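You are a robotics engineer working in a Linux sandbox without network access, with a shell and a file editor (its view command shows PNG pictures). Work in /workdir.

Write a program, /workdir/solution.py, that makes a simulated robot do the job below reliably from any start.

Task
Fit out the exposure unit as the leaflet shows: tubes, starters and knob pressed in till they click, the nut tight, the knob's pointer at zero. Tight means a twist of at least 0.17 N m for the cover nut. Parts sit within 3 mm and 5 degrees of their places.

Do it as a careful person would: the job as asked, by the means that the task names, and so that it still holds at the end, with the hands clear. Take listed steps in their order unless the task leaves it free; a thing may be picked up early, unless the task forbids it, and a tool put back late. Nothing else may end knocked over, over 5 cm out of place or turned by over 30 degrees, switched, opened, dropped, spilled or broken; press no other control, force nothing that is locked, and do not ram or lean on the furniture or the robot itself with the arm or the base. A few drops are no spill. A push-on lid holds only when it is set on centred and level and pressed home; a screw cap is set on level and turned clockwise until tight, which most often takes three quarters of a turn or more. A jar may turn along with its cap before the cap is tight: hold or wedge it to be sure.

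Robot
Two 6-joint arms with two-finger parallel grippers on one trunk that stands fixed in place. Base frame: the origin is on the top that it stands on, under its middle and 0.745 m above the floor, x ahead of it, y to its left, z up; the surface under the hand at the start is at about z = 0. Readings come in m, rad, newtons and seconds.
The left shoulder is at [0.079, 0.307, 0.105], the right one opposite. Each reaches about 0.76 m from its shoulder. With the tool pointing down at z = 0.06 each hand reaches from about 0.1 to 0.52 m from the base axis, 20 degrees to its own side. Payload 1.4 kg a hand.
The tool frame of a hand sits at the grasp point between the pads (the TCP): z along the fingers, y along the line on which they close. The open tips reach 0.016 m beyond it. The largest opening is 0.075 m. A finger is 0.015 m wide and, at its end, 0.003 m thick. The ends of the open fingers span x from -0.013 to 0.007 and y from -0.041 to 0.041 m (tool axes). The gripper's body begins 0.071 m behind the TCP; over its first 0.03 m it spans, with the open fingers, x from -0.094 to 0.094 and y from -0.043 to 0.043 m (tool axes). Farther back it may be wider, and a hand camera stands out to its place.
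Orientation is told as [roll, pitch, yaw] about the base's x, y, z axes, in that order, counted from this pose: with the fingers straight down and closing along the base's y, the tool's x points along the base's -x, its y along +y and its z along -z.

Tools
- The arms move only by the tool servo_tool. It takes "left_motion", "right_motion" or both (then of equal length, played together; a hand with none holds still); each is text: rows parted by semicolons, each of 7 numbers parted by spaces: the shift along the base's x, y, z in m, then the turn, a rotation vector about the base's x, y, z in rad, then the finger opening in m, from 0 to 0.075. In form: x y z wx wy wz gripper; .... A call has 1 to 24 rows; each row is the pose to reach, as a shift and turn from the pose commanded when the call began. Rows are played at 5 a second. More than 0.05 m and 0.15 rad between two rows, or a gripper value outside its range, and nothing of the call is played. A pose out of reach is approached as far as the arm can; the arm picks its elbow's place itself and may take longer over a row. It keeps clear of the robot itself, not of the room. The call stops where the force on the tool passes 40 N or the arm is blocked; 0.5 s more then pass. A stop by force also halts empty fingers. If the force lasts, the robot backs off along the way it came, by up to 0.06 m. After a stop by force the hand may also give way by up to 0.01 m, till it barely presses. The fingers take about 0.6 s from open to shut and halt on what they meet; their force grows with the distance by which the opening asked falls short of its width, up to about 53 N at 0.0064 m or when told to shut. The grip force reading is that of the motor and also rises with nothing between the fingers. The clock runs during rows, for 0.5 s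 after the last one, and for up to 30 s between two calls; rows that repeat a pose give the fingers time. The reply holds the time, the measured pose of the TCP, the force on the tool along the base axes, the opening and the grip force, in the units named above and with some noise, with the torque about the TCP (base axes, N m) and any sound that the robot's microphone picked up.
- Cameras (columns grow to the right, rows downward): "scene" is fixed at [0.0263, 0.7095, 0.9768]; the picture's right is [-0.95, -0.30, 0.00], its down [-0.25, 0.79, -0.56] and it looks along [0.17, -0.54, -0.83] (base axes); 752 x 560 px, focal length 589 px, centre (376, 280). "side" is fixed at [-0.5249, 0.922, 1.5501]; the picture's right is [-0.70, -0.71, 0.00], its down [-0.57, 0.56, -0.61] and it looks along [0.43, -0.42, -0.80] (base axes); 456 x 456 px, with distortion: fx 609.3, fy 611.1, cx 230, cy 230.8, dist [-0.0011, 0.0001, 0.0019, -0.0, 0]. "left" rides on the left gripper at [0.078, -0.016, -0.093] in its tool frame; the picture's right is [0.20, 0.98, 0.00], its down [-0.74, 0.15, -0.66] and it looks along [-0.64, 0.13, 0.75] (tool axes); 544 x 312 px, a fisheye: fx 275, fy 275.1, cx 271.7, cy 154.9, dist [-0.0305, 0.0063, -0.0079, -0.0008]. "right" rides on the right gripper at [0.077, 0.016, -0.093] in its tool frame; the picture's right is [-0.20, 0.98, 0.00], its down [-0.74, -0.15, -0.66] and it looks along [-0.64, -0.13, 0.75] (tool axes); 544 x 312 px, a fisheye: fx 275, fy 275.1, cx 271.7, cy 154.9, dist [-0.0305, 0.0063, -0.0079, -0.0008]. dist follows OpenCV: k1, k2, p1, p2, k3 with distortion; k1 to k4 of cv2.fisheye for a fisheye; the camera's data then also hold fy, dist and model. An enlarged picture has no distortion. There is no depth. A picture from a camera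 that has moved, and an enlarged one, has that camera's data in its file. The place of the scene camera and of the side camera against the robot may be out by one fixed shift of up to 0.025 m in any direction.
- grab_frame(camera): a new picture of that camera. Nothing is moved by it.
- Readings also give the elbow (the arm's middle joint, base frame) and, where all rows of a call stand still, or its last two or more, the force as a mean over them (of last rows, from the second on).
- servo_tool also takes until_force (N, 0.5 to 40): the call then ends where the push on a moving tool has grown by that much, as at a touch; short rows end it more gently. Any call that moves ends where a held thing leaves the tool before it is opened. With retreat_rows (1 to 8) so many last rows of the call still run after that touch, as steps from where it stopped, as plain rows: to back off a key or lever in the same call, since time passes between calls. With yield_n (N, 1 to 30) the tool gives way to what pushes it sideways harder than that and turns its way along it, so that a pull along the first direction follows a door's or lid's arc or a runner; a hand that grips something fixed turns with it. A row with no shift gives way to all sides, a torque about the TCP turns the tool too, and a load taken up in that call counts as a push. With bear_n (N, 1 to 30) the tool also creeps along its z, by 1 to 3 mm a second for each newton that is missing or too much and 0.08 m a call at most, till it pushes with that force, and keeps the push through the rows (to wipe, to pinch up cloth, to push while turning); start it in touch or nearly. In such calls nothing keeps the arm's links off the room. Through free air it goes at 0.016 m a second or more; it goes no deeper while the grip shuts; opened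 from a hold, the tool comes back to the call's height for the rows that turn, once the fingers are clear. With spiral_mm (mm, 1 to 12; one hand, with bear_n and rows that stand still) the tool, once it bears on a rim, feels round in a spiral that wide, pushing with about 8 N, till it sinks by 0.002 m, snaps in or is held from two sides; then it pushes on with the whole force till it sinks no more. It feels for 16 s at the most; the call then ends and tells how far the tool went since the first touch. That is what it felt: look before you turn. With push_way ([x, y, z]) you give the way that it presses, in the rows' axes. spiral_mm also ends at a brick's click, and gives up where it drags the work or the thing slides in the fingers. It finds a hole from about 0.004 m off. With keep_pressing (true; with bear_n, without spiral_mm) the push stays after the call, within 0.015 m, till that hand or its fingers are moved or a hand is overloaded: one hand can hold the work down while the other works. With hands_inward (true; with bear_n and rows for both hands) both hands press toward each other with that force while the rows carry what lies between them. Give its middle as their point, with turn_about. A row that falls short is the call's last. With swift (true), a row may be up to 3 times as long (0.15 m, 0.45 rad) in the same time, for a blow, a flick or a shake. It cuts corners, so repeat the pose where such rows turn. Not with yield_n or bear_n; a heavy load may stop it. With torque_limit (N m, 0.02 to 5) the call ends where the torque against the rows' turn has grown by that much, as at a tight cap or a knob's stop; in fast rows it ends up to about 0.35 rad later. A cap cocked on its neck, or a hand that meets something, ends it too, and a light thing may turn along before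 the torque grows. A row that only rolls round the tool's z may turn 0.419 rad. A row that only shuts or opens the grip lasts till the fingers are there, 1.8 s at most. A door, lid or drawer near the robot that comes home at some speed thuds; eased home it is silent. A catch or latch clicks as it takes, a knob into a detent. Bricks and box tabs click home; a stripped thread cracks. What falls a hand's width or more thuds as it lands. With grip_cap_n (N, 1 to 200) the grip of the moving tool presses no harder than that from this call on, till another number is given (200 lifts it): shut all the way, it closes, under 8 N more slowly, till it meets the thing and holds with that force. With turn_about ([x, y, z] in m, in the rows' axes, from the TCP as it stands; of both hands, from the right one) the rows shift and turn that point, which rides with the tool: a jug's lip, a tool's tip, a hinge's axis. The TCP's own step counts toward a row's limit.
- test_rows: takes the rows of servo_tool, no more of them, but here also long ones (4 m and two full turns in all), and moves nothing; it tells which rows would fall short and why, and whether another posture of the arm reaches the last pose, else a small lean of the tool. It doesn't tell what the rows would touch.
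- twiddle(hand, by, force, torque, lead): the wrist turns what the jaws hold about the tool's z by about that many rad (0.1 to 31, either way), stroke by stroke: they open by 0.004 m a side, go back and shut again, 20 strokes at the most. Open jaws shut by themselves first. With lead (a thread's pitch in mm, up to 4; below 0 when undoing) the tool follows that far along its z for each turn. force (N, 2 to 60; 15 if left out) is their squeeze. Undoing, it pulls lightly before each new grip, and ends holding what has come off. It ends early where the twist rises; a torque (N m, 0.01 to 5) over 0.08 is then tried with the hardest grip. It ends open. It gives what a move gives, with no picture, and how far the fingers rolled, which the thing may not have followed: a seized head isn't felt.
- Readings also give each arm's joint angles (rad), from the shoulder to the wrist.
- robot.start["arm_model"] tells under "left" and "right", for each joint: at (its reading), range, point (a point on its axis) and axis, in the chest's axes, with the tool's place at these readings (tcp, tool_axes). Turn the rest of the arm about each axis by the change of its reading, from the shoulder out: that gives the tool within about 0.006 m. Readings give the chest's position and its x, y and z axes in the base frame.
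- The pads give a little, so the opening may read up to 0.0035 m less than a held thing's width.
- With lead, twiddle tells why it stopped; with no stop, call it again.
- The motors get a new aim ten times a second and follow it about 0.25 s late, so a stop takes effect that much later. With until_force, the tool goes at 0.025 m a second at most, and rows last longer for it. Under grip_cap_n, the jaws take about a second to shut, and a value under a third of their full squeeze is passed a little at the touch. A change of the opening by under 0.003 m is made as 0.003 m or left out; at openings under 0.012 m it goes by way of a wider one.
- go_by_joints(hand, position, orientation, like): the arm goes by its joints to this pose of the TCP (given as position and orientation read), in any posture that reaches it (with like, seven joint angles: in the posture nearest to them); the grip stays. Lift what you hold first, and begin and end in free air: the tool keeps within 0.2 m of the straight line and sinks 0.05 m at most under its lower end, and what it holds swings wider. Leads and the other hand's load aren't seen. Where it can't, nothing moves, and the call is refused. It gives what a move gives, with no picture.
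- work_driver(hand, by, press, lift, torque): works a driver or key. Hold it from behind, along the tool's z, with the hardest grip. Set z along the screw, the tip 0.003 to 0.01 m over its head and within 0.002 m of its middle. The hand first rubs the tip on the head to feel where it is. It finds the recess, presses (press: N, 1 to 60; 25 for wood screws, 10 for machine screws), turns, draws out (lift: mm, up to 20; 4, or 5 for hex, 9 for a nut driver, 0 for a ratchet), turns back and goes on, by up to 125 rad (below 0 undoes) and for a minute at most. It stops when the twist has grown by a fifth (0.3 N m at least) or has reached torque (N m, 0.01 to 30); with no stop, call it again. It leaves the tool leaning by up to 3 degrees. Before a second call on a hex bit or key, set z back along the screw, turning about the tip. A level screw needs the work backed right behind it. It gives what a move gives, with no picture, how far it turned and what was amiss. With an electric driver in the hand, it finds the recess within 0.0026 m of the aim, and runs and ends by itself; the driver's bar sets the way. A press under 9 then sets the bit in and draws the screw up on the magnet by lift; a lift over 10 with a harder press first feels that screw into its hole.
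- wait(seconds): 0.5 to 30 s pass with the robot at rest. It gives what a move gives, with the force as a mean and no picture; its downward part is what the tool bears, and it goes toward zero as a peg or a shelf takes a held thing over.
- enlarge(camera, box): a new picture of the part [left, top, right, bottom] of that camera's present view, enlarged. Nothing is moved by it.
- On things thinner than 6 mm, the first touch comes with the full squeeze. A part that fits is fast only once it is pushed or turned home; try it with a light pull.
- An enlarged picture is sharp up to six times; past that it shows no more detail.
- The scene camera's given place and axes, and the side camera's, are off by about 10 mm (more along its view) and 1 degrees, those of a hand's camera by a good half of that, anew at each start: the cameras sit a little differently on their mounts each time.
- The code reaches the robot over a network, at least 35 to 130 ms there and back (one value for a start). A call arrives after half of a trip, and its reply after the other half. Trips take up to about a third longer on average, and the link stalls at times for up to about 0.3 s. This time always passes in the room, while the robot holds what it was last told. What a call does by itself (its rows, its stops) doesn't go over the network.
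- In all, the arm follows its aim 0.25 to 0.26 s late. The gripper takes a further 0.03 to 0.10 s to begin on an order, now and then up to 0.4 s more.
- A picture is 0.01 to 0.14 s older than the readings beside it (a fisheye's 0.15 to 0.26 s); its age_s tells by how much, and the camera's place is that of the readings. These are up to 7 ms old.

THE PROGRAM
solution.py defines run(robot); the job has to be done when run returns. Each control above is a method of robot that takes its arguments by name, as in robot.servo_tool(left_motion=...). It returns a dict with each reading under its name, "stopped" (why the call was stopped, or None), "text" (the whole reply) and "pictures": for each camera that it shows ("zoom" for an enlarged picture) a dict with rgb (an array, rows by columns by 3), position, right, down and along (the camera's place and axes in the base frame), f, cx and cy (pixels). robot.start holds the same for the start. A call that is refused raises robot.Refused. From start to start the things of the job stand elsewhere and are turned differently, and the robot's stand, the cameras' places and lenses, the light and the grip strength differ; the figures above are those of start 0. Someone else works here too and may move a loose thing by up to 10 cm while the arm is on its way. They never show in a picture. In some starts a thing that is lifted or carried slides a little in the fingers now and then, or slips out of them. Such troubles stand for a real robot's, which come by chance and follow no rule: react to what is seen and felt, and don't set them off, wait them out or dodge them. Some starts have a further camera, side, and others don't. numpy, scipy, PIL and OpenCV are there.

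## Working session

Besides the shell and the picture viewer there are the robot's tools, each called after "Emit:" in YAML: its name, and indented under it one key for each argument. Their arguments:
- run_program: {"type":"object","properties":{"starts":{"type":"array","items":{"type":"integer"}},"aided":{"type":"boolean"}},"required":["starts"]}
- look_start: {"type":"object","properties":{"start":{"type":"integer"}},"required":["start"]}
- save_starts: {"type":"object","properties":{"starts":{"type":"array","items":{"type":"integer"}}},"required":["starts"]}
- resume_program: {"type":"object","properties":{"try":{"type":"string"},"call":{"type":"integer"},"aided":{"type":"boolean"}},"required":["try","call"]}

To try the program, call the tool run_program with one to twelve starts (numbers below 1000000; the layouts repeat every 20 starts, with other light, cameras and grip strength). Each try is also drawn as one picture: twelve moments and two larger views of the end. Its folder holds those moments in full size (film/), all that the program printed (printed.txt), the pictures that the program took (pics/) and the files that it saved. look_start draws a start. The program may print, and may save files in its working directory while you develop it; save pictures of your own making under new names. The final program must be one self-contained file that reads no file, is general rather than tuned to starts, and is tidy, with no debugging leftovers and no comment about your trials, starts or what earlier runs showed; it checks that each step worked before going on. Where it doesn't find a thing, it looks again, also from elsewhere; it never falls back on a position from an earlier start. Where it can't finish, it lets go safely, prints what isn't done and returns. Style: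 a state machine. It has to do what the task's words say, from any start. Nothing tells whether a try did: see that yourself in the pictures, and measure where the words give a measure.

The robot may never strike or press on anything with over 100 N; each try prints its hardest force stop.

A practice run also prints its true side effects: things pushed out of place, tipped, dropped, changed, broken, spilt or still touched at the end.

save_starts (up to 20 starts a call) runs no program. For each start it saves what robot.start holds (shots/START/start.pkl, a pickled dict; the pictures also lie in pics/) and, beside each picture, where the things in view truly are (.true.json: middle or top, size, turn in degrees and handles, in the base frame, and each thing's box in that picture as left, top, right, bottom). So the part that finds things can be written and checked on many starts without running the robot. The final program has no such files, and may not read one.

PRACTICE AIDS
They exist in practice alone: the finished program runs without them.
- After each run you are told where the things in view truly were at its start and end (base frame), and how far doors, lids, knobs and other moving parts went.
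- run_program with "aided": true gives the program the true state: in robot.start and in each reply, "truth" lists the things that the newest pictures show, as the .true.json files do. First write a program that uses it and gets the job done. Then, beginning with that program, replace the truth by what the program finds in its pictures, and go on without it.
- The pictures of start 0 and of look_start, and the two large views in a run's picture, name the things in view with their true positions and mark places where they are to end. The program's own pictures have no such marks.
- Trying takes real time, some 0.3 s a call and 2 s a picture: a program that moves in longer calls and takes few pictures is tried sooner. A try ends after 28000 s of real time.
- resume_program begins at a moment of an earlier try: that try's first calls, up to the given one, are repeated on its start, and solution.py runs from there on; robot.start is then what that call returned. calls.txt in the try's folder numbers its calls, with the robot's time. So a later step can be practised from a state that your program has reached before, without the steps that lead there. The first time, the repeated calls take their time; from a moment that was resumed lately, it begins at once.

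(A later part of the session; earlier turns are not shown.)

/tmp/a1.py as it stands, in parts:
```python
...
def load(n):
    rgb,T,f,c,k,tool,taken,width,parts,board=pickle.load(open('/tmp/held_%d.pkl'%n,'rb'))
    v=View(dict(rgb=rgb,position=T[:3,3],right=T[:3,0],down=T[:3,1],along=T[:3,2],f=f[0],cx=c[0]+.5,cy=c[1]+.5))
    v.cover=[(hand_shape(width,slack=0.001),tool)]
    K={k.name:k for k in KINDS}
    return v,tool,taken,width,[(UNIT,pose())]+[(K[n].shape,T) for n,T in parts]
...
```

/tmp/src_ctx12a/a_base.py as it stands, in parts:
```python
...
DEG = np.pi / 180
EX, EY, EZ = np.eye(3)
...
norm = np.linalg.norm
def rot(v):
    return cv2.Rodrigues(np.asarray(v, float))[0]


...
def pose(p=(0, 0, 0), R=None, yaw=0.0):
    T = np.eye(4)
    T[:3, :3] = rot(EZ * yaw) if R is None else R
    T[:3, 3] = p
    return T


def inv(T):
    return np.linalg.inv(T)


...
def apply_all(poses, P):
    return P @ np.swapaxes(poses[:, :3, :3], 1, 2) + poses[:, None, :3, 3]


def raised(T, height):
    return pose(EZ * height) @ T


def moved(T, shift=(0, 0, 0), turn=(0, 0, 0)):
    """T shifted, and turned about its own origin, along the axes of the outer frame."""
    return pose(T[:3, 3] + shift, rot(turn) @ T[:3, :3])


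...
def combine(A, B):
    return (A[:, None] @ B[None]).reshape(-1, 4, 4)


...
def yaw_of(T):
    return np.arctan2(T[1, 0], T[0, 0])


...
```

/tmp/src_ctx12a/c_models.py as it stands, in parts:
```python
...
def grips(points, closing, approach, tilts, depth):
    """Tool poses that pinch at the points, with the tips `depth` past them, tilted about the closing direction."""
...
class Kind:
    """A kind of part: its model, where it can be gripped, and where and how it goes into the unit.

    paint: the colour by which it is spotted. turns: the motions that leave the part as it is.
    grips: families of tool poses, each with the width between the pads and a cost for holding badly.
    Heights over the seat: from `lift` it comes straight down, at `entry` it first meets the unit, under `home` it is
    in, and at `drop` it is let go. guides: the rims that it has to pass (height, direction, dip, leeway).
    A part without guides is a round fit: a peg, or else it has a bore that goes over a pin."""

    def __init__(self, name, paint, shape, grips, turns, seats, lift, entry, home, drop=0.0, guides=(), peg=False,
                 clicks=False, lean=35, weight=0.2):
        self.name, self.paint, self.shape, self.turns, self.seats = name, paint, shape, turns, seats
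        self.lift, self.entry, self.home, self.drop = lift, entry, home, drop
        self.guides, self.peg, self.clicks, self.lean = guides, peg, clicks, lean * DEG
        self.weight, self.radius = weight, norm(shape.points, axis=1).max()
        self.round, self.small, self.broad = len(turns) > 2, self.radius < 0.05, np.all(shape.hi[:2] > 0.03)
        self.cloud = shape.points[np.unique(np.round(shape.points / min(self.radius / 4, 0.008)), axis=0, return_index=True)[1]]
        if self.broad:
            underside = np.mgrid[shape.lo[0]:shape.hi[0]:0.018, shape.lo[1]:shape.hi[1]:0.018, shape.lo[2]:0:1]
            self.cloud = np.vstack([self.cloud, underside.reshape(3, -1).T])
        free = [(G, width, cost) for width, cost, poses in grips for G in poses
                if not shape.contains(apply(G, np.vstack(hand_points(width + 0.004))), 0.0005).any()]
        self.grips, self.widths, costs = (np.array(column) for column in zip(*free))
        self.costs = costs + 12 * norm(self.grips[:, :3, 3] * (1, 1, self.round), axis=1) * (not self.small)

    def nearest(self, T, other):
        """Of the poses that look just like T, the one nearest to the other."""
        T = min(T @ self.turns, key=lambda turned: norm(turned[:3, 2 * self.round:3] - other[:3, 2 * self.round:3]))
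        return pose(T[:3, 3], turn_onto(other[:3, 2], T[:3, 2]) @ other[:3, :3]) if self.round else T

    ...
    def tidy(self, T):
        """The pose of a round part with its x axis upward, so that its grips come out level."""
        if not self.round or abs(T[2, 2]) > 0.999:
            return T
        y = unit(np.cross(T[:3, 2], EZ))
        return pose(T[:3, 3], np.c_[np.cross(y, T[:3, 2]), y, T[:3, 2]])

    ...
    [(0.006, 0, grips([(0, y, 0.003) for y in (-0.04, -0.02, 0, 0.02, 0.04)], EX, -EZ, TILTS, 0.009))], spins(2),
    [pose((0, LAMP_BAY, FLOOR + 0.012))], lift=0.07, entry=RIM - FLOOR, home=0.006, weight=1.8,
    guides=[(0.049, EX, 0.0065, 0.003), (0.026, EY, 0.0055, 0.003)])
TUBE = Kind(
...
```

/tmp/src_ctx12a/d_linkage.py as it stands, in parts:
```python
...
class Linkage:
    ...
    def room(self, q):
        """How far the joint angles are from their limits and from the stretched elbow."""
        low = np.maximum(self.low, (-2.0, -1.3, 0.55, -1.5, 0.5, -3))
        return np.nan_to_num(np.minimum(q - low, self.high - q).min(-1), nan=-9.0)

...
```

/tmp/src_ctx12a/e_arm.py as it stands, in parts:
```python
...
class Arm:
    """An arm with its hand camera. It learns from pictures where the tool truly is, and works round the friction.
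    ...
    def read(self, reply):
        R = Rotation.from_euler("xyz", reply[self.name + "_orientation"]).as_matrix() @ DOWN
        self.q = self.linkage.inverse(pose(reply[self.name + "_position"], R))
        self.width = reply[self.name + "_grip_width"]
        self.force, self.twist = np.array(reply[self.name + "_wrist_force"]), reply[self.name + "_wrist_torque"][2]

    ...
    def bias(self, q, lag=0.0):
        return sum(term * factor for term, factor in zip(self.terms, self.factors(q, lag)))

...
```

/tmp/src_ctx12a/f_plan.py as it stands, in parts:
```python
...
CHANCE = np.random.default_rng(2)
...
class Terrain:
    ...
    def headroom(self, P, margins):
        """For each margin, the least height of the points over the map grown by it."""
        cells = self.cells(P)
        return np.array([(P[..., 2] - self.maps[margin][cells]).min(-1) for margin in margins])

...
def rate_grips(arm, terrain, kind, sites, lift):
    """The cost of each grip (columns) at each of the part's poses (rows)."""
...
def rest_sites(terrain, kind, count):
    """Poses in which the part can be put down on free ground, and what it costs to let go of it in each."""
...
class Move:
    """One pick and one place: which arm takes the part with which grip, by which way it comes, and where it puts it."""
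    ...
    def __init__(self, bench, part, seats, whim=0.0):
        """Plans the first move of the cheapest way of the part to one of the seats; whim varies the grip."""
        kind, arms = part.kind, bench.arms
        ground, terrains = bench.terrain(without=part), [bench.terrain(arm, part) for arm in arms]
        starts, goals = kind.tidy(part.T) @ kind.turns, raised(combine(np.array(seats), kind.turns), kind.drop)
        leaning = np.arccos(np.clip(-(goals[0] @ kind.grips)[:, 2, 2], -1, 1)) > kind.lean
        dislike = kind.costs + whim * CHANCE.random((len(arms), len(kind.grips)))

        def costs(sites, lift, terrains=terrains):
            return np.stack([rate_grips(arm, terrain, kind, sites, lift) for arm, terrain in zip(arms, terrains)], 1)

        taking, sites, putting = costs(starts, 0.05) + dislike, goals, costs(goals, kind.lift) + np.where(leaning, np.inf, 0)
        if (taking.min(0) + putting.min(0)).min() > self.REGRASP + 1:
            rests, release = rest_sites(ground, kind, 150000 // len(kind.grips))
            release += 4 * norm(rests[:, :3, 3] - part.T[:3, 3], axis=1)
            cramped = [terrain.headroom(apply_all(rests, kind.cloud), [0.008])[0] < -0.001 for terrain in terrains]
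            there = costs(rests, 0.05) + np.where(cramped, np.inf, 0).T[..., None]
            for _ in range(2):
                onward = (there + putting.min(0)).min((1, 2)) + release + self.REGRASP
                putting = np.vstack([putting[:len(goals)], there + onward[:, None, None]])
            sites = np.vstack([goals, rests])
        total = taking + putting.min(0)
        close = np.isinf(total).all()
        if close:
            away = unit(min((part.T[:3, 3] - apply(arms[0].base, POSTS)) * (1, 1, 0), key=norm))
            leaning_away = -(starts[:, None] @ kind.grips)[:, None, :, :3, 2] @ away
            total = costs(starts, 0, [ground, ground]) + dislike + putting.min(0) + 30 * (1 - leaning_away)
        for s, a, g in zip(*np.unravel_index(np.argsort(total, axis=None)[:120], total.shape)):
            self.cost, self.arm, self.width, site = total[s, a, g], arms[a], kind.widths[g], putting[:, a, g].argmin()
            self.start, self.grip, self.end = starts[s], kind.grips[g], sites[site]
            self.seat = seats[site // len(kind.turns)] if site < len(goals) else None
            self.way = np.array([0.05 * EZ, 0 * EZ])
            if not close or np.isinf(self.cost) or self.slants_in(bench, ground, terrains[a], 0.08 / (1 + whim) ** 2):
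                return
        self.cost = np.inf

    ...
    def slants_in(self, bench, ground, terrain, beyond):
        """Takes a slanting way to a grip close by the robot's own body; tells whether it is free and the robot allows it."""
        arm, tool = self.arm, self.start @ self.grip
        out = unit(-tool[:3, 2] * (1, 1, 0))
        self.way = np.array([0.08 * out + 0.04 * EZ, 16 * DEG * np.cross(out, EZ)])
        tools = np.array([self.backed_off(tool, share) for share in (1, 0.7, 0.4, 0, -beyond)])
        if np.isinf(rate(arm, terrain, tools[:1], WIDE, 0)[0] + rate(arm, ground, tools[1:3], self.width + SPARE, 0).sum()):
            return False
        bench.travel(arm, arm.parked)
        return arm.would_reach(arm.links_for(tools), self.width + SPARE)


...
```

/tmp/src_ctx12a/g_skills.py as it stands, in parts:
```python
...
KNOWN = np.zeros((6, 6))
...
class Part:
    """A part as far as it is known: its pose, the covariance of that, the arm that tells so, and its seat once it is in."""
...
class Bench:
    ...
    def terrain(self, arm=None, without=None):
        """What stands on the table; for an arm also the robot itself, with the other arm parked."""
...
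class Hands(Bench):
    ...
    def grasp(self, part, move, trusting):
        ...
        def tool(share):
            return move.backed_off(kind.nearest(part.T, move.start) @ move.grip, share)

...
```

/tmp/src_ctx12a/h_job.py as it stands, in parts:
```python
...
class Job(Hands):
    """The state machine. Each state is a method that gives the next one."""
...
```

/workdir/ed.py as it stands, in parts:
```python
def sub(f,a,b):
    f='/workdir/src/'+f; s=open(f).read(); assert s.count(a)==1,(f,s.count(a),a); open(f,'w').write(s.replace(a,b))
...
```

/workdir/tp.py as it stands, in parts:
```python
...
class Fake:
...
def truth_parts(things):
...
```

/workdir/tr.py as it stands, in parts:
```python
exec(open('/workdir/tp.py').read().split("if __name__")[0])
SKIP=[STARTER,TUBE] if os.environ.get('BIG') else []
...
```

```bash
cd /workdir; cat > e_tmp.py <<'EOF'
from ed import *
sub('c_models.py','''    grips: families of tool poses, each with the width between the pads and a cost for holding badly.
''','''    grips: families of tool poses, each with the width between the pads and a cost for holding badly.
    slants: angles about its y axis by which the hand may lean to reach it; the part then rights itself between the pads.
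''')
sub('c_models.py','''clicks=False, lean=35, weight=0.2):''','''clicks=False, lean=35, weight=0.2, slants=(0,)):''')
sub('c_models.py','''        self.weight, self.radius = weight, norm(shape.points, axis=1).max()
''','''        self.slants = np.array([pose(abs(angle) * 1e-4 * EZ, rot(EY * angle * DEG)) for angle in slants])
        self.weight, self.radius = weight, norm(shape.points, axis=1).max()
''')
sub('c_models.py','''home=0.006, weight=1.8,
    guides''','''home=0.006, weight=1.8,
    slants=(0, -8, 8, -16, 16, -24, 24), guides''')
sub('f_plan.py','''        starts, goals = kind.tidy(part.T) @ kind.turns, raised(combine(np.array(seats), kind.turns), kind.drop)
''','''        poses = kind.tidy(part.T) @ kind.turns
        starts, goals = combine(poses, kind.slants), raised(combine(np.array(seats), kind.turns), kind.drop)
''')
sub('f_plan.py','''        dislike = kind.costs + whim * CHANCE.random((len(arms), len(kind.grips)))
''','''        awkward = np.tile(40 * norm(kind.slants[:, 2, :2], axis=1), len(poses))[:, None, None]
        dislike = kind.costs + awkward + whim * CHANCE.random((len(arms), len(kind.grips)))
''')
sub('f_plan.py','''            self.start, self.grip, self.end = starts[s], kind.grips[g], sites[site]
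''','''            self.start, self.grip, self.end = poses[s // len(kind.slants)], kind.grips[g], sites[site]
            self.aim = inv(self.start) @ starts[s] @ self.grip
''')
sub('f_plan.py','''arm, tool = self.arm, self.start @ self.grip''','''arm, tool = self.arm, self.start @ self.aim''')
sub('g_skills.py','''kind.nearest(part.T, move.start) @ move.grip, share)''','''kind.nearest(part.T, move.start) @ move.aim, share)''')
EOF
python3 e_tmp.py; ./build.sh /dev/null; cat tp.py | head -40; cat src/e_arm.py
```

```text
2260 solution.py
exec(open('/workdir/devlib.py').read())
class Fake:
    def __init__(s,n): s.start=pickle.load(open(f'/workdir/shots/{n}/start.pkl','rb'))
NAMES={'reflector':REFLECTOR,'ultraviolet tube':TUBE,'lamp starter':STARTER,'timer cover':COVER,'cover nut':NUT,'timer knob':KNOB,'framed pane':PANE}
def truth_parts(things):
    U=np.array([t for t in things if t['name']=='exposure unit'][0]['centre'])*(1,1,0)+(0,0,0.009)
    out=[]
    for t in things:
        k=NAMES.get(t['name'])
        if not k: continue
        c=np.array(t['centre'])-U; y=np.radians(t['yaw'])
        if k is TUBE: R=rot(EZ*y)@LYING
        elif k in (STARTER,NUT) and t['tilt']>45: R=rot(EZ*(y-np.pi/2))@LYING
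        else: R=rot(EZ*(y+np.pi/2))
        out.append([k,pose(c,R)])
    return U,out
if __name__=='__main__':
  for n in map(int,sys.argv[1:]):
    U,parts=truth_parts(json.load(open(f'/workdir/shots/{n}/pics/000_scene.true.json'))['things'])
    rb=Fake(n); arms=[Arm(rb,'left'),Arm(rb,'right')]
    for a in arms: a.base=pose(-U)
    print('start',n,U)
    for kind in KINDS:
        seats=list(kind.seats)
        for part in [p for p in parts if p[0] is kind]:
            for step in range(4):
                t0=time.time()
                bodies=[(UNIT,pose()),(BOARD,pose()),(LEAFLET,pose()),(WALLS,pose()),(TUBE_REST,pose()),(STAND,pose(-U))]+[(p[0].shape,p[1]) for p in parts if p is not part]
                ter=Terrain([apply(T,P) for sh,T in bodies for P in sh.pieces])
                try: m=Move(arms,[ter,ter],kind,kind.tidy(part[1]),seats)
                except Trouble as e: print('   !!',e,part[1][:3,3]); break
                tl=lambda T: np.degrees(np.arccos(np.clip(-(T@m.grip)[2,2],-1,1)))
                print('  %-11s %-5s cost %.1f from %s tilt %.0f to %s tilt %.0f lean %.0f grip %s w %.3f %s %.1fs'%(kind.name,m.arm.name,m.cost,np.round(m.start[:3,3]*1000),tl(m.start),np.round(m.end[:3,3]*1000),tl(m.end),np.degrees(np.arccos(np.clip(m.end[2,2],-1,1))),np.round(m.grip[:3,3]*1000),m.width,'SEAT' if m.seat is not None else '',time.time()-t0))
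                part[1]=m.end
                if m.seat is not None:
                    seats=[s for s in seats if s is not m.seat]; break
                if kind.round and m.end[2,2]>0.9: part[1]=kind.resting(np.eye(3),*m.end[:2,3],0 if (m.end[0,3]>-0.195 and abs(m.end[1,3])<0.47) else TABLE)
# ---------------------------------------------------------------- the arms

WIDE = 0.075


class Trouble(Exception):
    """A step did not go as it should."""


class Arm:
    """An arm with its hand camera. It learns from pictures where the tool truly is, and works round the friction.

    A link's true angle is its reading, plus an offset, a sag under weight, a give under the motor's push and a
    local rest. A Kalman filter estimates these along with the arm's foot and the camera's mount."""

    FRICTION = np.array([(0.0072, 0.004, 0.004, 0.013, 0.0125, 0.013), (0, 0.00227, 0.0024, 0.0039, 0.02, 0)])
    PLAY = np.array([0.011, 0.04, 0.026, 0.022, 0.022, 0.02])
    RIPPLE = np.array([0.0012, 0.0025, 0.0025, 0.002, 0.0018, 0.002])
    STIFFNESS = np.array([80, 80, 80, 10, 10, 10])
    LOCAL = np.array([0.001, 0.001, 0.001, 0.0025, 0.002, 0.004])

    def __init__(self, robot, name, heard):
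        self.robot, self.name, self.side, self.heard = robot, name, 1 if name == "left" else -1, heard
        self.linkage = Linkage(robot.start["arm_model"][name], np.array(robot.start["chest position"]), self.side)
        self.base, self.mount = pose(), self.linkage.mirror * MOUNT @ np.diag([self.side, self.side, 1, 1])
        self.terms = np.array([np.zeros(6), (0, 0.001, 0.001, 0.013, 0.018, 0), (0.45, 0, 0, 0.12, 0.25, 0.05), np.zeros(6)])
        doubt = [np.full(6, 0.035), (0, 0.001, 0.002, 0.01, 0.01, 0), (0.12, 0.03, 0.03, 0.1, 0.1, 0.1), self.LOCAL,
                 (0.02, 0.02, 0.006, 0.012, 0.012, 0.03), (0.0045, 0.0045, 0.0045, 0.01, 0.01, 0.01)]
        self.cov = np.diag(np.concatenate(doubt) ** 2)
        self.lens = View(robot.start["pictures"][name])
        self.read(robot.start)
        self.aim, self.opening, self.squeeze = self.q.copy(), WIDE, 200
        self.held = self.grip = self.taken = None
        self.load, self.brace = np.zeros(6), np.zeros(6)
        self.parked = self.linkage.inverse(pose((0.24, 0.3 * self.side, 0.17), rot(-0.3 * EY) @ DOWN))
        self.parked[0] = -0.8 if name == "left" else 0
        self.gains = self.white_balance()

    # where the tool is

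    def read(self, reply):
        R = Rotation.from_euler("xyz", reply[self.name + "_orientation"]).as_matrix() @ DOWN
        self.q = self.linkage.inverse(pose(reply[self.name + "_position"], R))
        self.width = reply[self.name + "_grip_width"]
        self.force, self.twist = np.array(reply[self.name + "_wrist_force"]), reply[self.name + "_wrist_torque"][2]

    def torques(self, q, own=1.0):
        return self.linkage.weight_torques(q, *self.load.reshape(2, 3), own)

    def band(self, q):
        """How far each motor trails its aim for friction, which grows with the load."""
        return self.FRICTION[0] + self.FRICTION[1] * np.abs(self.torques(q))

    def factors(self, q, lag):
        return np.ones(6), self.torques(q), -np.clip(lag, -self.PLAY, self.PLAY), np.ones(6)

    def bias(self, q, lag=0.0):
        return sum(term * factor for term, factor in zip(self.terms, self.factors(q, lag)))

    @property
    def links(self):
        return self.q + self.bias(self.q, self.aim - self.q)

    def tool_at(self, links):
        return self.base @ self.linkage.forward(links)

    def links_for(self, T):
        return self.linkage.inverse(inv(self.base) @ T)

    def room(self, links):
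        return self.linkage.room(links - self.bias(links))

    @property
    def tool(self):
        return self.tool_at(self.links)

    def jacobian(self, point):
        places, axes = self.linkage.joints(self.links)
        axes = axes @ self.base[:3, :3].T
        return np.c_[np.cross(axes, point - apply(self.base, places)), axes].T

    # looking

    def white_balance(self):
        """The colour gains that make the fingers look grey."""
        self.lens.T = self.tool @ self.mount
        uv = self.lens.lattice(3).reshape(-1, 2)
        depth = cast([(hand_shape(self.width), self.tool)], self.lens.T[:3, 3], self.lens.rays(uv))[0]
        colours = self.lens.rgb[self.lens.pixels(uv[np.isfinite(depth)])]
        grey = colours[colours.sum(1) <= np.percentile(colours.sum(1), 70)].mean(0) + 1
        return grey.mean() / grey

    def photo(self, points=None):
        """A picture from the hand's camera: the whole view, or enlarged about some points."""
        self.lens.T = self.tool @ self.mount
        if points is None:
            reply = self.robot.grab_frame(camera=self.name)
        else:
            uv = np.clip(self.lens.project(points), 0, self.lens.size)
            size = int(np.clip(np.ptp(uv, axis=0).max() + 30, 130, self.lens.size[1]))
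            corner = np.clip((uv.min(0) + uv.max(0) - size) / 2, 0, self.lens.size - size).astype(int)
            box = [int(value) for value in (*corner, *(corner + size))]
            reply = self.robot.enlarge(camera=self.name, box=box)
        self.listen(reply)
        view = View(reply["pictures"][self.name if points is None else "zoom"], self.gains)
        view.T, view.cover = self.lens.T, [(hand_shape(self.width, slack=0.001), self.tool)]
        return view

    def influence(self, point, carried):
        """How the filter's errors move the place at which something seems to be."""
        J, R = self.jacobian(point), np.kron(np.eye(2), self.tool[:3, :3])
        arm = [J * factor for factor in self.factors(self.q, self.aim - self.q)] + [lever(point - self.base[:3, 3])]
        return -np.c_[np.hstack(arm) * (not carried), lever(point - (self.tool @ self.mount)[:3, 3]) @ R]

    def doubt(self, T, cov, carried=False):
        """The covariance of the pose at which a thing will show, if its own is cov."""
        G = self.influence(T[:3, 3], carried)
        return cov + G @ self.cov @ G.T + 1e-12 * np.eye(6)

    def learn(self, view, T, cov, fit, carried=False):
        """Shares what a fit found out between the filter and the thing expected at T; gives the thing's pose."""
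        S, tool = self.doubt(T, cov, carried), self.tool
        gain = self.cov @ self.influence(T[:3, 3], carried).T @ inv(S)
        step, own = gain @ gap(fit.T, T), cov @ inv(S) @ gap(fit.T, T)
        self.cov = self.cov - gain @ (S - fit.cov) @ gain.T
        self.terms = self.terms + step[:24].reshape(4, 6)
        self.base, self.mount = moved(self.base, step[24:27], step[27:30]), moved(self.mount, step[30:33], step[33:])
        T, seen = moved(T, own[:3], own[3:]), inv(view.T) @ fit.T
        if carried:
            T = self.tool @ self.mount @ seen
        else:
            self.base = T @ inv(self.tool @ self.mount @ seen) @ self.base
        view.T = self.tool @ self.mount
        view.cover = [(shape, self.tool @ inv(tool) @ at) for shape, at in view.cover]
        return T

    def allow_for_drift(self, shift=0.001):
        """Widens the doubt about the unit's place, as it may slide when it is touched."""
        about = lever(self.base[:3, 3])
        self.cov[24:30, 24:30] += about @ spread((shift, shift, 0), (0, 0, 400 * shift)) @ about.T

    # moving

    def listen(self, reply):
        self.heard += re.findall(r"snap|click|pop|thud|crack", reply["text"].partition("heard:")[2].partition("\n")[0])

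    def call(self, control, **arguments):
        before, reply = self.q, getattr(self.robot, control)(**arguments)
        self.read(reply)
        self.listen(reply)
        keep = np.ones(36)
        keep[18:24] = np.exp(-np.abs(self.q - before).sum() / 0.6)
        self.terms[3] *= keep[18]
        self.cov *= np.outer(keep, keep)
        self.cov[18:24, 18:24] += np.diag((1 - keep[18] ** 2) * self.LOCAL ** 2)
        return reply

    def bracing(self, aims):
        return -self.torques(aims, own=0.037) / self.STIFFNESS

    def rows(self, angles, opening):
        """The rows that lead from the last command through these joint angles, as the robot's controls take them."""
        start = self.linkage.forward(self.aim + self.brace)
        rows = [(*gap(T, start), opening) for T in self.linkage.forward(angles)]
        return {self.name + "_motion": "; ".join(" ".join(f"{value:.5f}" for value in row) for row in rows)}

    def would_reach(self, path, opening):
        """Whether the robot would let the links go through these angles."""
        path = np.vstack([np.linspace(self.links, path[0], 8)[1:], path[1:]])
        if self.room(path).min() < 0:
            return False
        aims = path - self.bias(path)
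        return "fall short" not in self.robot.test_rows(**self.rows(aims + self.bracing(aims), opening))["text"]

    def play(self, aims, rest=2, **options):
        """Commands these joint angles row by row, braced against the load; raises Trouble if the robot stops."""
        fade = np.r_[np.linspace(1, 0, len(aims) + 1)[1:], np.zeros(rest)]
        aims = np.array([*aims, *[aims[-1]] * rest])
        braces = self.bracing(aims) + fade[:, None] * (self.brace - self.bracing(self.aim))
        aims = np.clip(aims + braces, self.linkage.low + 0.008, self.linkage.high - 0.008) - braces
        path = self.in_short_steps(np.array([(self.aim, self.brace), *zip(aims, braces)]))
        for part in np.split(path, range(24, len(path), 24)):
            reply = self.call("servo_tool", **self.rows(part.sum(1), self.opening), **options)
            self.aim, self.brace = part[-1].copy()
            if reply["stopped"]:
                self.aim, self.brace = self.q.copy(), np.zeros(6)
                raise Trouble(f"the {self.name} arm was stopped: {reply['stopped']}")
            if "out of reach" in reply["text"]:
                self.aim = self.q + np.clip(self.aim - self.q, -self.band(self.q), self.band(self.q))
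                raise Trouble(f"the {self.name} arm fell short")
        return reply

    def in_short_steps(self, path):
        """The aims and braces that follow the first pair, with more put in where a step is too long for a row."""
        T = self.linkage.forward(path.sum(1))
        steps = np.array([gap(b, a) for a, b in zip(T, T[1:])])
        cuts = 1 + np.maximum(norm(steps[:, :3], axis=1) / 0.047, norm(steps[:, 3:], axis=1) / 0.14).astype(int)
        return np.concatenate([np.linspace(a, b, count + 1)[1:] for a, b, count in zip(path, path[1:], cuts)])

    def bear(self, push=0.0):
        """Sets the load that the next rows brace against: the held part's weight, less a downward push (N) on it."""
        weight, point = (self.held.kind.weight, self.grip[:3, 3]) if self.held else (0.0, TIP * EZ)
        self.load = np.r_[(push - weight) * EZ, point * (1, self.side, 1)]

    def push(self, force):
        """Bears straight down with this force (N), on something that keeps the tool where it is."""
        before, flex = self.load[2], self.bias(self.q)
        self.bear(force)
        rows = 2 + int(abs(self.load[2] - before) / 3.5)
        return self.play(np.linspace(self.aim, self.aim + flex - self.bias(self.q), rows)[1:])

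    def relax(self):
        """Takes all strain out of the joints."""
        self.play(self.paced([self.aim, self.q], 0.1))

    def paced(self, path, speed):
        """The joint path cut into rows that move the tool at about this speed (m/s)."""
        path = np.array(path)
        fine = np.concatenate([np.linspace(a, b, 12)[1:] for a, b in zip(path, path[1:])])
        T = self.linkage.forward(np.vstack([path[:1], fine]))
        turns = Rotation.from_matrix(T[1:, :3, :3] @ np.swapaxes(T[:-1, :3, :3], 1, 2)).magnitude()
        effort = np.r_[0, np.cumsum(np.maximum(norm(np.diff(T[:, :3, 3], axis=0), axis=1), turns / 3)) + 1e-9]
        count = int(np.ceil(effort[-1] / (speed / 5)))
        steps = np.r_[0.5, np.ones(count - 1), 0.5, 0.25] if count > 1 else np.ones(1)
        marks = steps.cumsum() / steps.sum() * effort[-1]
        return np.stack([np.interp(marks, effort, column) for column in np.vstack([path[:1], fine]).T], 1)

    def follow(self, rows, free=True, start=None):
        """Takes the links from where they are, or were last sent, through these angles, leading each joint by its friction."""
        at, aim, aims = self.links if start is None else start, self.aim.copy(), []
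        way, run = np.where(np.abs(self.aim - self.q) > 0.6 * self.band(self.q), np.sign(self.aim - self.q), 0), np.zeros(6)
        for links in rows:
            go = np.abs(links - at) > 0.0012
            turn = go & (np.sign(links - at) != way)
            way = np.where(go, np.sign(links - at), way)
            lag = way * self.band(links)
            led = links - self.bias(links, lag) + lag
            run = np.where(turn, 0, run) + go * np.abs(links - at)
            onward = aim + (links - at) - (self.bias(links) - self.bias(at))
            aim = np.where(turn | (go & (run > 0.05)), led, np.where(go, onward, aim))
            at = np.where(go, links, at)
            aims.append(aim)
        reply = self.play(aims, rest=3)
        self.aim += 0.3 * free * (run > 0.025) * np.clip(self.q + lag - self.aim, -0.008, 0.008)
        return reply

    def go(self, links, speed=0.17):
        return self.follow(self.paced([self.links, links], speed))

    def line(self, T):
        """The joint path on which the tool goes straight to T."""
        now = self.tool
        step = gap(T, now)
        path = self.links_for(np.array([moved(now, k * step[:3], k * step[3:]) for k in np.linspace(0, 1, 5)[1:]]))
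        if self.room(path).min() < min(0, self.room(self.links) - 0.01):
            raise Trouble(f"the {self.name} arm cannot reach there")
        return path

    def slide(self, T, speed=0.06):
        """Takes the tool straight to T; raises Trouble if something keeps it from sinking or from rising."""
        way = np.sign(T[2, 3] - self.tool[2, 3])
        self.follow(self.paced([self.links, *self.line(T)], speed))
        if way * (T[2, 3] - self.tool[2, 3]) > 0.009:
            raise Trouble(f"something holds the {self.name} hand back")

    def grope(self, poses):
        """Goes slowly through poses that may lie a little inside what the held part touches."""
        path = [self.links, *self.links_for(np.array(poses))]
        if self.room(np.array(path[1:])).min() < -0.02:
            raise Trouble(f"the {self.name} arm cannot reach there")
        return self.follow(np.vstack([np.vstack([self.paced([a, b], 0.018), b]) for a, b in zip(path, path[1:])]), free=False)

    def home_in(self, T, point, tolerance):
        """Nudges single joints until the tool is at T, within tolerances taken at the point. A tool that does not
        follow rests on something, and is given a goal just above that."""
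        choices = np.array(list(itertools.product((False, True), repeat=6)))
        for attempt in range(5):
            error = lever(point - T[:3, 3]) @ gap(T, self.tool) / tolerance
            if max(norm(error[:2]), abs(error[2]), norm(error[3:5]), abs(error[5])) < 1:
                return
            J, lag, band = self.jacobian(point) / tolerance[:, None], self.aim - self.q, self.band(self.q)
            if attempt and norm(self.jacobian(point)[:3] @ (lag - np.clip(lag, -band, band))) > 0.004:
                rise = max(-error[2] * tolerance[2], 0) + 0.001
                if rise > 0.0055:
                    raise Trouble(f"something is under the {self.name} hand")
                T, point = raised(T, rise), point + rise * EZ
                self.relax()
                self.go(self.links_for(T), 0.03)
            elif attempt < 4:
                steps = np.linalg.pinv(J * choices[:, None], 1e-6) @ error
                turning = steps * lag < 0.6 * band * np.abs(steps)
                scatter = choices * self.RIPPLE * np.where(turning, 1.0, 0.6)
                cost = ((steps @ J.T - error) ** 2).sum(1) + scatter ** 2 @ (J ** 2).sum(0)
                best = 1 + cost[1:].argmin()
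                led = steps[best] + (0.85 * np.sign(steps[best]) * band - lag) * (1 + self.terms[2]) * turning[best]
                self.play(self.paced([self.aim, self.aim + led * choices[best]], 0.1))

    def set_fingers(self, opening, squeeze=200):
        cap = {} if squeeze == self.squeeze else {"grip_cap_n": squeeze}
        self.opening, self.squeeze = opening, squeeze
        return self.play([self.aim], rest=2, **cap)
```

```bash
cd /workdir; cat devlib.py | head -20; (time python3 /tmp/m1.py REFLECTOR 4 > /tmp/m1_refl.txt 2>&1 &) ; time python3 /tmp/m1.py NUT 3 > /tmp/m1_nut.txt 2>&1; cat /tmp/m1_refl.txt /tmp/m1_nut.txt
```

```text
import sys, json, pickle, glob, os, time
for _f in sorted(glob.glob('/workdir/src/[a-z]_*.py')):
    exec(compile(open(_f).read(),_f,'exec'))
from PIL import Image
np.set_printoptions(precision=4,suppress=True,linewidth=170)
def load(f):
    f=f.replace('.png','')
    j=json.load(open(f+'.json')); j['rgb']=np.array(Image.open(f+'.png').convert('RGB')); return View(j)
def overlay(view, bodies, scale=1, spacing=3, others=()):
    im=cv2.resize(view.rgb,None,fx=scale,fy=scale,interpolation=cv2.INTER_CUBIC)
    for k,(sh,T) in enumerate(bodies):
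        o=Outline(view,sh,T,[b for i,b in enumerate(bodies) if i!=k]+list(others),spacing)
        for (u,v),s in zip((view.project(apply(T,o.P))+0.5)*scale-0.5,o.signed):
            cv2.circle(im,(int(round(u)),int(round(v))),0 if scale<2 else 1,(255,0,255) if s else (255,255,0),-1)
    return im
def sheet(ims,out,cols=2,labels=None):
    h=max(i.shape[0] for i in ims);w=max(i.shape[1] for i in ims)
    M=np.zeros((h*((len(ims)+cols-1)//cols),w*cols,3),np.uint8)
    for k,i in enumerate(ims):
        i=np.ascontiguousarray(i)
2 reflector at base [ 567. -276.   21.] yaw 70 up 1 cost 17.2
4 reflector at base [ 627. -259.   21.] yaw -3 up 1 cost 26.4
4 reflector at base [ 629. -209.   21.] yaw -3 up 1 cost 37.4
8 reflector at base [ 500. -353.   21.] yaw -18 up 1 cost inf
8 reflector at base [ 527. -298.   21.] yaw -18 up 1 cost inf
8 reflector at base [ 396. -308.   21.] yaw -18 up 1 cost inf
8 reflector at base [ 496. -322.   21.] yaw -18 up 1 cost inf
0 nut at base [ 141. -266.   17.] yaw 129 up 1 cost 18.9
5 nut at base [92.  8. 12.] yaw 0 up 0 cost 20.5
10 nut at base [ 162. -233.    8.] yaw -114 up 1 cost 20.9
15 nut at base [164. 106.  12.] yaw 0 up 0 cost 16.7
15 nut at base [82. 67. 12.] yaw 0 up 0 cost 21.4
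19 nut at base [ 85. -51.  12.] yaw 0 up 0 cost 24.7
nut 0 of 60
real	1m15.373s
user	1m11.459s
sys	0m1.836s
```

```bash
cd /workdir; sleep 45; cat /tmp/m1_refl.txt; python3 - <<'EOF'
import json
for t in json.load(open('/workdir/shots/8/pics/000_scene.true.json'))['things']: print(t['name'],t['centre'],t.get('yaw'),t.get('tilt'))
EOF
```

```text
2 reflector at base [ 567. -276.   21.] yaw 70 up 1 cost 17.2
4 reflector at base [ 627. -259.   21.] yaw -3 up 1 cost 26.4
4 reflector at base [ 629. -209.   21.] yaw -3 up 1 cost 37.4
8 reflector at base [ 500. -353.   21.] yaw -18 up 1 cost inf
8 reflector at base [ 527. -298.   21.] yaw -18 up 1 cost inf
8 reflector at base [ 396. -308.   21.] yaw -18 up 1 cost inf
8 reflector at base [ 496. -322.   21.] yaw -18 up 1 cost inf
11 reflector at base [ 559. -197.   21.] yaw 107 up 1 cost 21.1
11 reflector at base [ 513. -204.   21.] yaw 107 up 1 cost 20.3
11 reflector at base [ 454. -184.   21.] yaw 107 up 1 cost 20.6
11 reflector at base [ 478. -162.   21.] yaw 107 up 1 cost 19.0
16 reflector at base [ 566. -164.   21.] yaw -178 up 1 cost 16.1
reflector 4 of 80
reflector [0.467, -0.283, 0.021] -108.0 0
timer cover [0.44, -0.067, 0.022] -90.0 0
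framed pane [0.544, 0.534, 0.018] -121.0 0
cover nut [0.188, -0.075, 0.017] 163.0 0
timer knob [0.235, -0.225, 0.018] -160.0 0
ultraviolet tube [0.216, 0.475, 0.028] -90.0 0
lamp starter [0.289, -0.071, 0.02] 163.0 90
ultraviolet tube [0.252, 0.475, 0.028] -90.0 0
lamp starter [0.295, -0.179, 0.027] -90.0 0
ultraviolet tube [0.288, 0.475, 0.028] -90.0 0
lamp starter [0.295, -0.233, 0.027] -90.0 0
ultraviolet tube [0.324, 0.475, 0.028] -90.0 0
lamp starter [0.253, -0.292, 0.02] -46.0 90
tube rest [0.27, 0.475, 0.018] -90.0 0
exposure unit [0.38, 0.15, 0.042] -90.0 0
exposure unit job board [0.47, 0.15, 0.005] -90.0 0
```

View /workdir/shots/8/pics/000_scene.png

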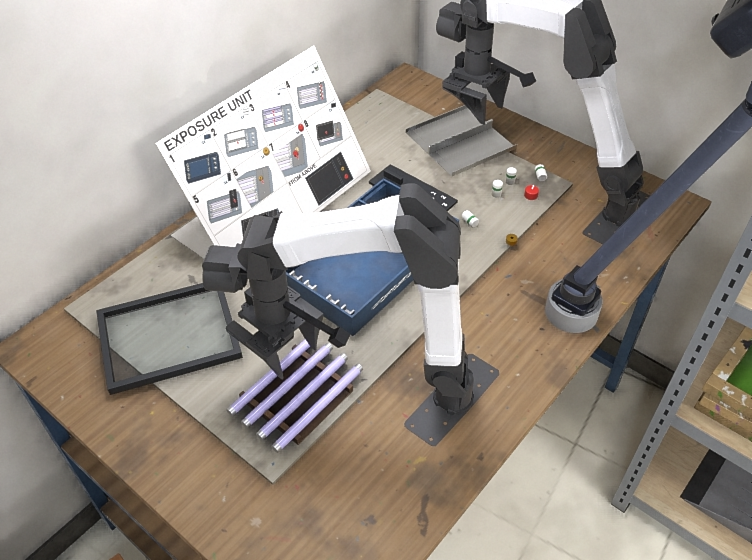

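```bash
cd /workdir; cat > /tmp/m2.py <<'EOF'
exec(open('/workdir/tp.py').read().split("if __name__")[0])
Arm.would_reach=lambda a,p,o: a.room(p).min()>=0
Job.travel=lambda *a: None
n=8
U,parts=truth_parts(json.load(open(f'/workdir/shots/{n}/pics/000_scene.true.json'))['things'])
b=Job(Fake(n)); b.parts=[Part(k,T,KNOWN,None) for k,T in parts]
def put(a,links): a.q=links-a.bias(links); a.q=links-a.bias(a.q); a.aim=a.q.copy()
for a in b.arms: a.base=pose(-U); put(a,a.parked)
part=b.parts[0]; kind=part.kind
for d in ((0,0,0),(-0.07,-0.025,0),(0.03,-0.04,0)):
    T0=part.T; part.T=moved(T0,d)
    m=Move(b,part,kind.seats); print(d,m.cost,m.arm.name,m.seat is not None, m.end[:3,3])
    ter=[b.terrain(a,part) for a in b.arms]
    goals=combine(np.array(kind.seats),kind.turns)
    for a,t in zip(b.arms,ter):
        tk=rate_grips(a,t,kind,part.T@kind.turns,0.05); pt=rate_grips(a,t,kind,goals,kind.lift)
        print(a.name,'take',tk.min(),'put',pt.min(),'both',(tk.min(0)+pt.min(0)).min())
    rests,rel=rest_sites(b.terrain(without=part),kind,150000//len(kind.grips)); print(len(rests))
    part.T=T0
EOF
python3 /tmp/m2.py; grep -h "STATE\|PLAN\|MOVE" runs/019*/*start8*/log.txt 2>/dev/null | head -20; ls runs | tail -5
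```

```text
(0, 0, 0) inf left False [-0.2945  0.4007  0.012 ]
left take inf put 0.10374545082887895 both inf
right take 0.05978918233459738 put 4.292874747172499 both 4.658126262586534
709
(-0.07, -0.025, 0) 10.722205220727986 right False [-0.2273 -0.0522  0.012 ]
left take inf put 0.10374545082887895 both inf
right take 0.011678317510115565 put 4.292874747172499 both 4.678905423813017
705
(0.03, -0.04, 0) 11.490812858404649 right False [-0.2347 -0.0502  0.012 ]
left take inf put 0.10374545082887895 both inf
right take 0.16128808881429055 put 4.292874747172499 both 4.998463377060322
740
020_start19
020_start4
020_start6
020_start7
020_start9
```

```bash
cd /workdir; cat >> /tmp/m2.py <<'EOF'
print(len(kind.cloud),len(kind.grips))
for rep in range(4):
    t0=time.time()
    rests,rel=rest_sites(b.terrain(without=part),kind,150000//len(kind.grips)); t1=time.time()
    cramped=[t.headroom(apply_all(rests,kind.cloud),[0.008])[0]<-0.001 for t in ter]
    th=[rate_grips(a,t,kind,rests,0.05).min(1)+np.where(c,np.inf,0) for a,t,c in zip(b.arms,ter,cramped)]
    ok=np.isfinite(th[0]+th[1])
    print(len(rests),np.isfinite(th[0]).sum(),np.isfinite(th[1]).sum(),ok.sum(),t1-t0,time.time()-t1)
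    for r,a,c,e in zip(rests[ok],th[0][ok],th[1][ok],rel[ok]): print('   ',r[:3,3],round(yaw_of(r)/DEG),a,c,e)
EOF
python3 /tmp/m2.py | tail -30; grep  "STATE\|TROUBLE" runs/019_start8/log.txt | head -20
```

```text
(0, 0, 0) inf left False [-0.2945  0.4007  0.012 ]
left take inf put 0.10374545082887895 both inf
right take 0.05978918233459738 put 4.292874747172499 both 4.658126262586534
709
(-0.07, -0.025, 0) 10.722205220727986 right False [-0.2273 -0.0522  0.012 ]
left take inf put 0.10374545082887895 both inf
right take 0.011678317510115565 put 4.292874747172499 both 4.678905423813017
705
(0.03, -0.04, 0) 11.490812858404649 right False [-0.2347 -0.0502  0.012 ]
left take inf put 0.10374545082887895 both inf
right take 0.16128808881429055 put 4.292874747172499 both 4.998463377060322
740
413 106
720 3 351 0 0.5788078308105469 1.757340431213379
749 11 354 1 0.7466082572937012 1.8782002925872803
    [-0.2144 -0.0637  0.012 ] 7 0.011012289418813381 0.011678317510115565 2.0
754 7 341 0 0.7771871089935303 1.826554536819458
716 6 354 1 0.7817935943603516 1.845310926437378
    [-0.2274 -0.0548  0.012 ] 104 0.011678317510115565 0.1327939020234621 2.0
[0] STATE set_up t 0 cpu 1
[30] STATE survey t 71 cpu 17
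[60] STATE choose t 208 cpu 95
[60] STATE fetch t 208 cpu 95 reflector right cost 6.2 (87.5 -433.8 12.0) -> (0.0 41.0 18.0) grip (0.0 -43.7 8.9) z [ 0.      0.5299 -0.848 ]
[74] STATE seat t 236 cpu 101
[100] STATE release t 328 cpu 115
[103] STATE check t 332 cpu 115
[105] STATE choose t 332 cpu 116
[105] STATE fetch t 332 cpu 117 tube left cost 0.1 (-164.6 325.3 19.1) -> (-29.0 41.0 27.7) grip (9.0 0.0 0.0) z [ 0.1494  0.     -0.9888]
[116] STATE seat t 355 cpu 119
[126] STATE press t 379 cpu 121
[129] STATE release t 384 cpu 121
[132] STATE check t 389 cpu 121
[134] STATE choose t 389 cpu 122
[134] STATE fetch t 389 cpu 122 tube left cost 0.4 (-56.9 326.2 19.2) -> (67.0 41.0 27.7) grip (9.0 0.0 0.0) z [ 0.1494  0.     -0.9888]
[148] STATE seat t 416 cpu 124
[158] STATE press t 441 cpu 126
[161] STATE release t 446 cpu 126
[164] STATE check t 451 cpu 126
[166] STATE choose t 451 cpu 127
```

```bash
cd /workdir; cat > e_tmp.py <<'EOF'
from ed import *
sub('f_plan.py','''        taking, sites, putting = costs(starts, 0.05) + dislike, goals, costs(goals, kind.lift) + np.where(leaning, np.inf, 0)
''','''        taking, sites = costs(starts, 0.05) + dislike, goals
        putting = costs(goals, kind.lift) + np.where(leaning, 10 if kind.broad else np.inf, 0)
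''')
EOF
python3 e_tmp.py; cat tr.py; (python3 /tmp/m1.py STARTER 5 > /tmp/m1_st.txt 2>&1 &) ; time python3 tr.py 8 11 2>&1 | cut -c1-200 | grep -i "start \|reflector"; grep  "STATE\|TROUBLE" runs/019_start11/log.txt | head -14
```

```text
exec(open('/workdir/tp.py').read().split("if __name__")[0])
SKIP=[STARTER,TUBE] if os.environ.get('BIG') else []
PATHS=[]
Arm.would_reach=lambda a,p,o: a.room(p).min()>=0
Job.travel=lambda *a: None
for n in map(int,sys.argv[1:]):
    U,parts=truth_parts(json.load(open(f'/workdir/shots/{n}/pics/000_scene.true.json'))['things'])
    b=Job(Fake(n)); b.parts=[Part(k,T,KNOWN,None) for k,T in parts]
    def put(a,links): a.q=links-a.bias(links); a.q=links-a.bias(a.q); a.aim=a.q.copy()
    for a in b.arms: a.base=pose(-U); put(a,a.parked)
    line='%2d'%n
    for kind in KINDS:
        if kind in SKIP:
            for part,s in zip([p for p in b.parts if p.kind is kind],kind.seats): part.T=s; part.seat=s
            continue
        line+=' | '+kind.name[:3]
        for part in [p for p in b.parts if p.kind is kind]:
            line+=' '
            for step in range(4):
                try:
                    m=Move(b,part,[s for s in kind.seats if not any(p.seat is s for p in b.parts)])
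                    a=m.arm; put(b.other(a),b.other(a).parked); line+=a.name[0].upper()
                    g=a.links_for(m.backed_off(m.start@m.grip,1)); put(a,a.parked); w=route(a,b.terrain(a),g); p0=[a.links]+w+[a.links_for(m.start@m.grip)]
                    put(a,a.links_for(m.backed_off(m.start@m.grip,0.9))); a.held=part; a.grip=inv(m.grip); a.width=m.width
                    g=a.links_for(raised(m.end,kind.lift-kind.drop if m.seat is not None else .03)@m.grip); w=route(a,b.terrain(a,part),g)
                    PATHS.append((n,kind.name,a.name,m.width,[q-a.bias(q) for q in p0+[a.links]+w+[a.links_for(m.end@m.grip)]],len(p0)))
                    hi=max(a.tool_at(np.linspace(p,q,9))[:,2,3].max() for p,q in zip([a.links]+w,w))
                    line+='%d/%d/%.0f'%(hi*100,len(w),1000*min(b.terrain(a,part).clearance(apply_all(a.tool_at(np.linspace(p,q,20)),apply(a.grip,kind.cloud))).min() for p,q in zip([a.links]+w,w))); put(a,g); a.held=None
                except Trouble as e: line+='!!'+str(e)[-14:]+str(e.__traceback__.tb_lineno); a.held=None; part.T=kind.seats[0]; break
                part.T=m.end
                if m.seat is not None: part.seat=m.seat; part.T=raised(m.end,-kind.drop); break
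                if kind.round and m.end[2,2]>0.9: part.T=kind.resting(np.eye(3),*m.end[:2,3],0 if (m.end[0,3]>-0.195 and abs(m.end[1,3])<0.47) else TABLE)
    print(line,flush=True)
pickle.dump(PATHS,open('/tmp/paths_%s.pkl'%sys.argv[1],'wb'))
[0] STATE set_up t 0 cpu 1
[29] STATE survey t 75 cpu 18
[58] STATE choose t 215 cpu 96
[58] STATE fetch t 215 cpu 99 reflector right cost 9.8 (144.6 -407.8 12.0) -> (93.3 -401.3 12.0) grip (0.0 2.8 9.4) z [ 0.2924 -0.2827 -0.9135]
[72] STATE shift t 246 cpu 104
[80] STATE choose t 268 cpu 108
[80] STATE fetch t 268 cpu 108 reflector left cost 2.9 (92.4 -401.0 12.0) -> (0.0 41.0 18.0) grip (0.0 -43.7 8.9) z [-0.     -0.5299 -0.848 ]
[92] STATE seat t 292 cpu 113
[102] STATE release t 331 cpu 121
[105] STATE check t 336 cpu 121
[107] STATE choose t 336 cpu 122
[107] STATE fetch t 336 cpu 123 tube left cost 0.1 (-96.1 326.6 19.1) -> (-29.0 41.0 27.7) grip (8.9 0.0 -1.3) z [ 0.      0.1392 -0.9903]
[123] STATE seat t 366 cpu 125
[132] STATE press t 385 cpu 127
real	0m58.879s
user	0m55.876s
sys	0m0.855s
```

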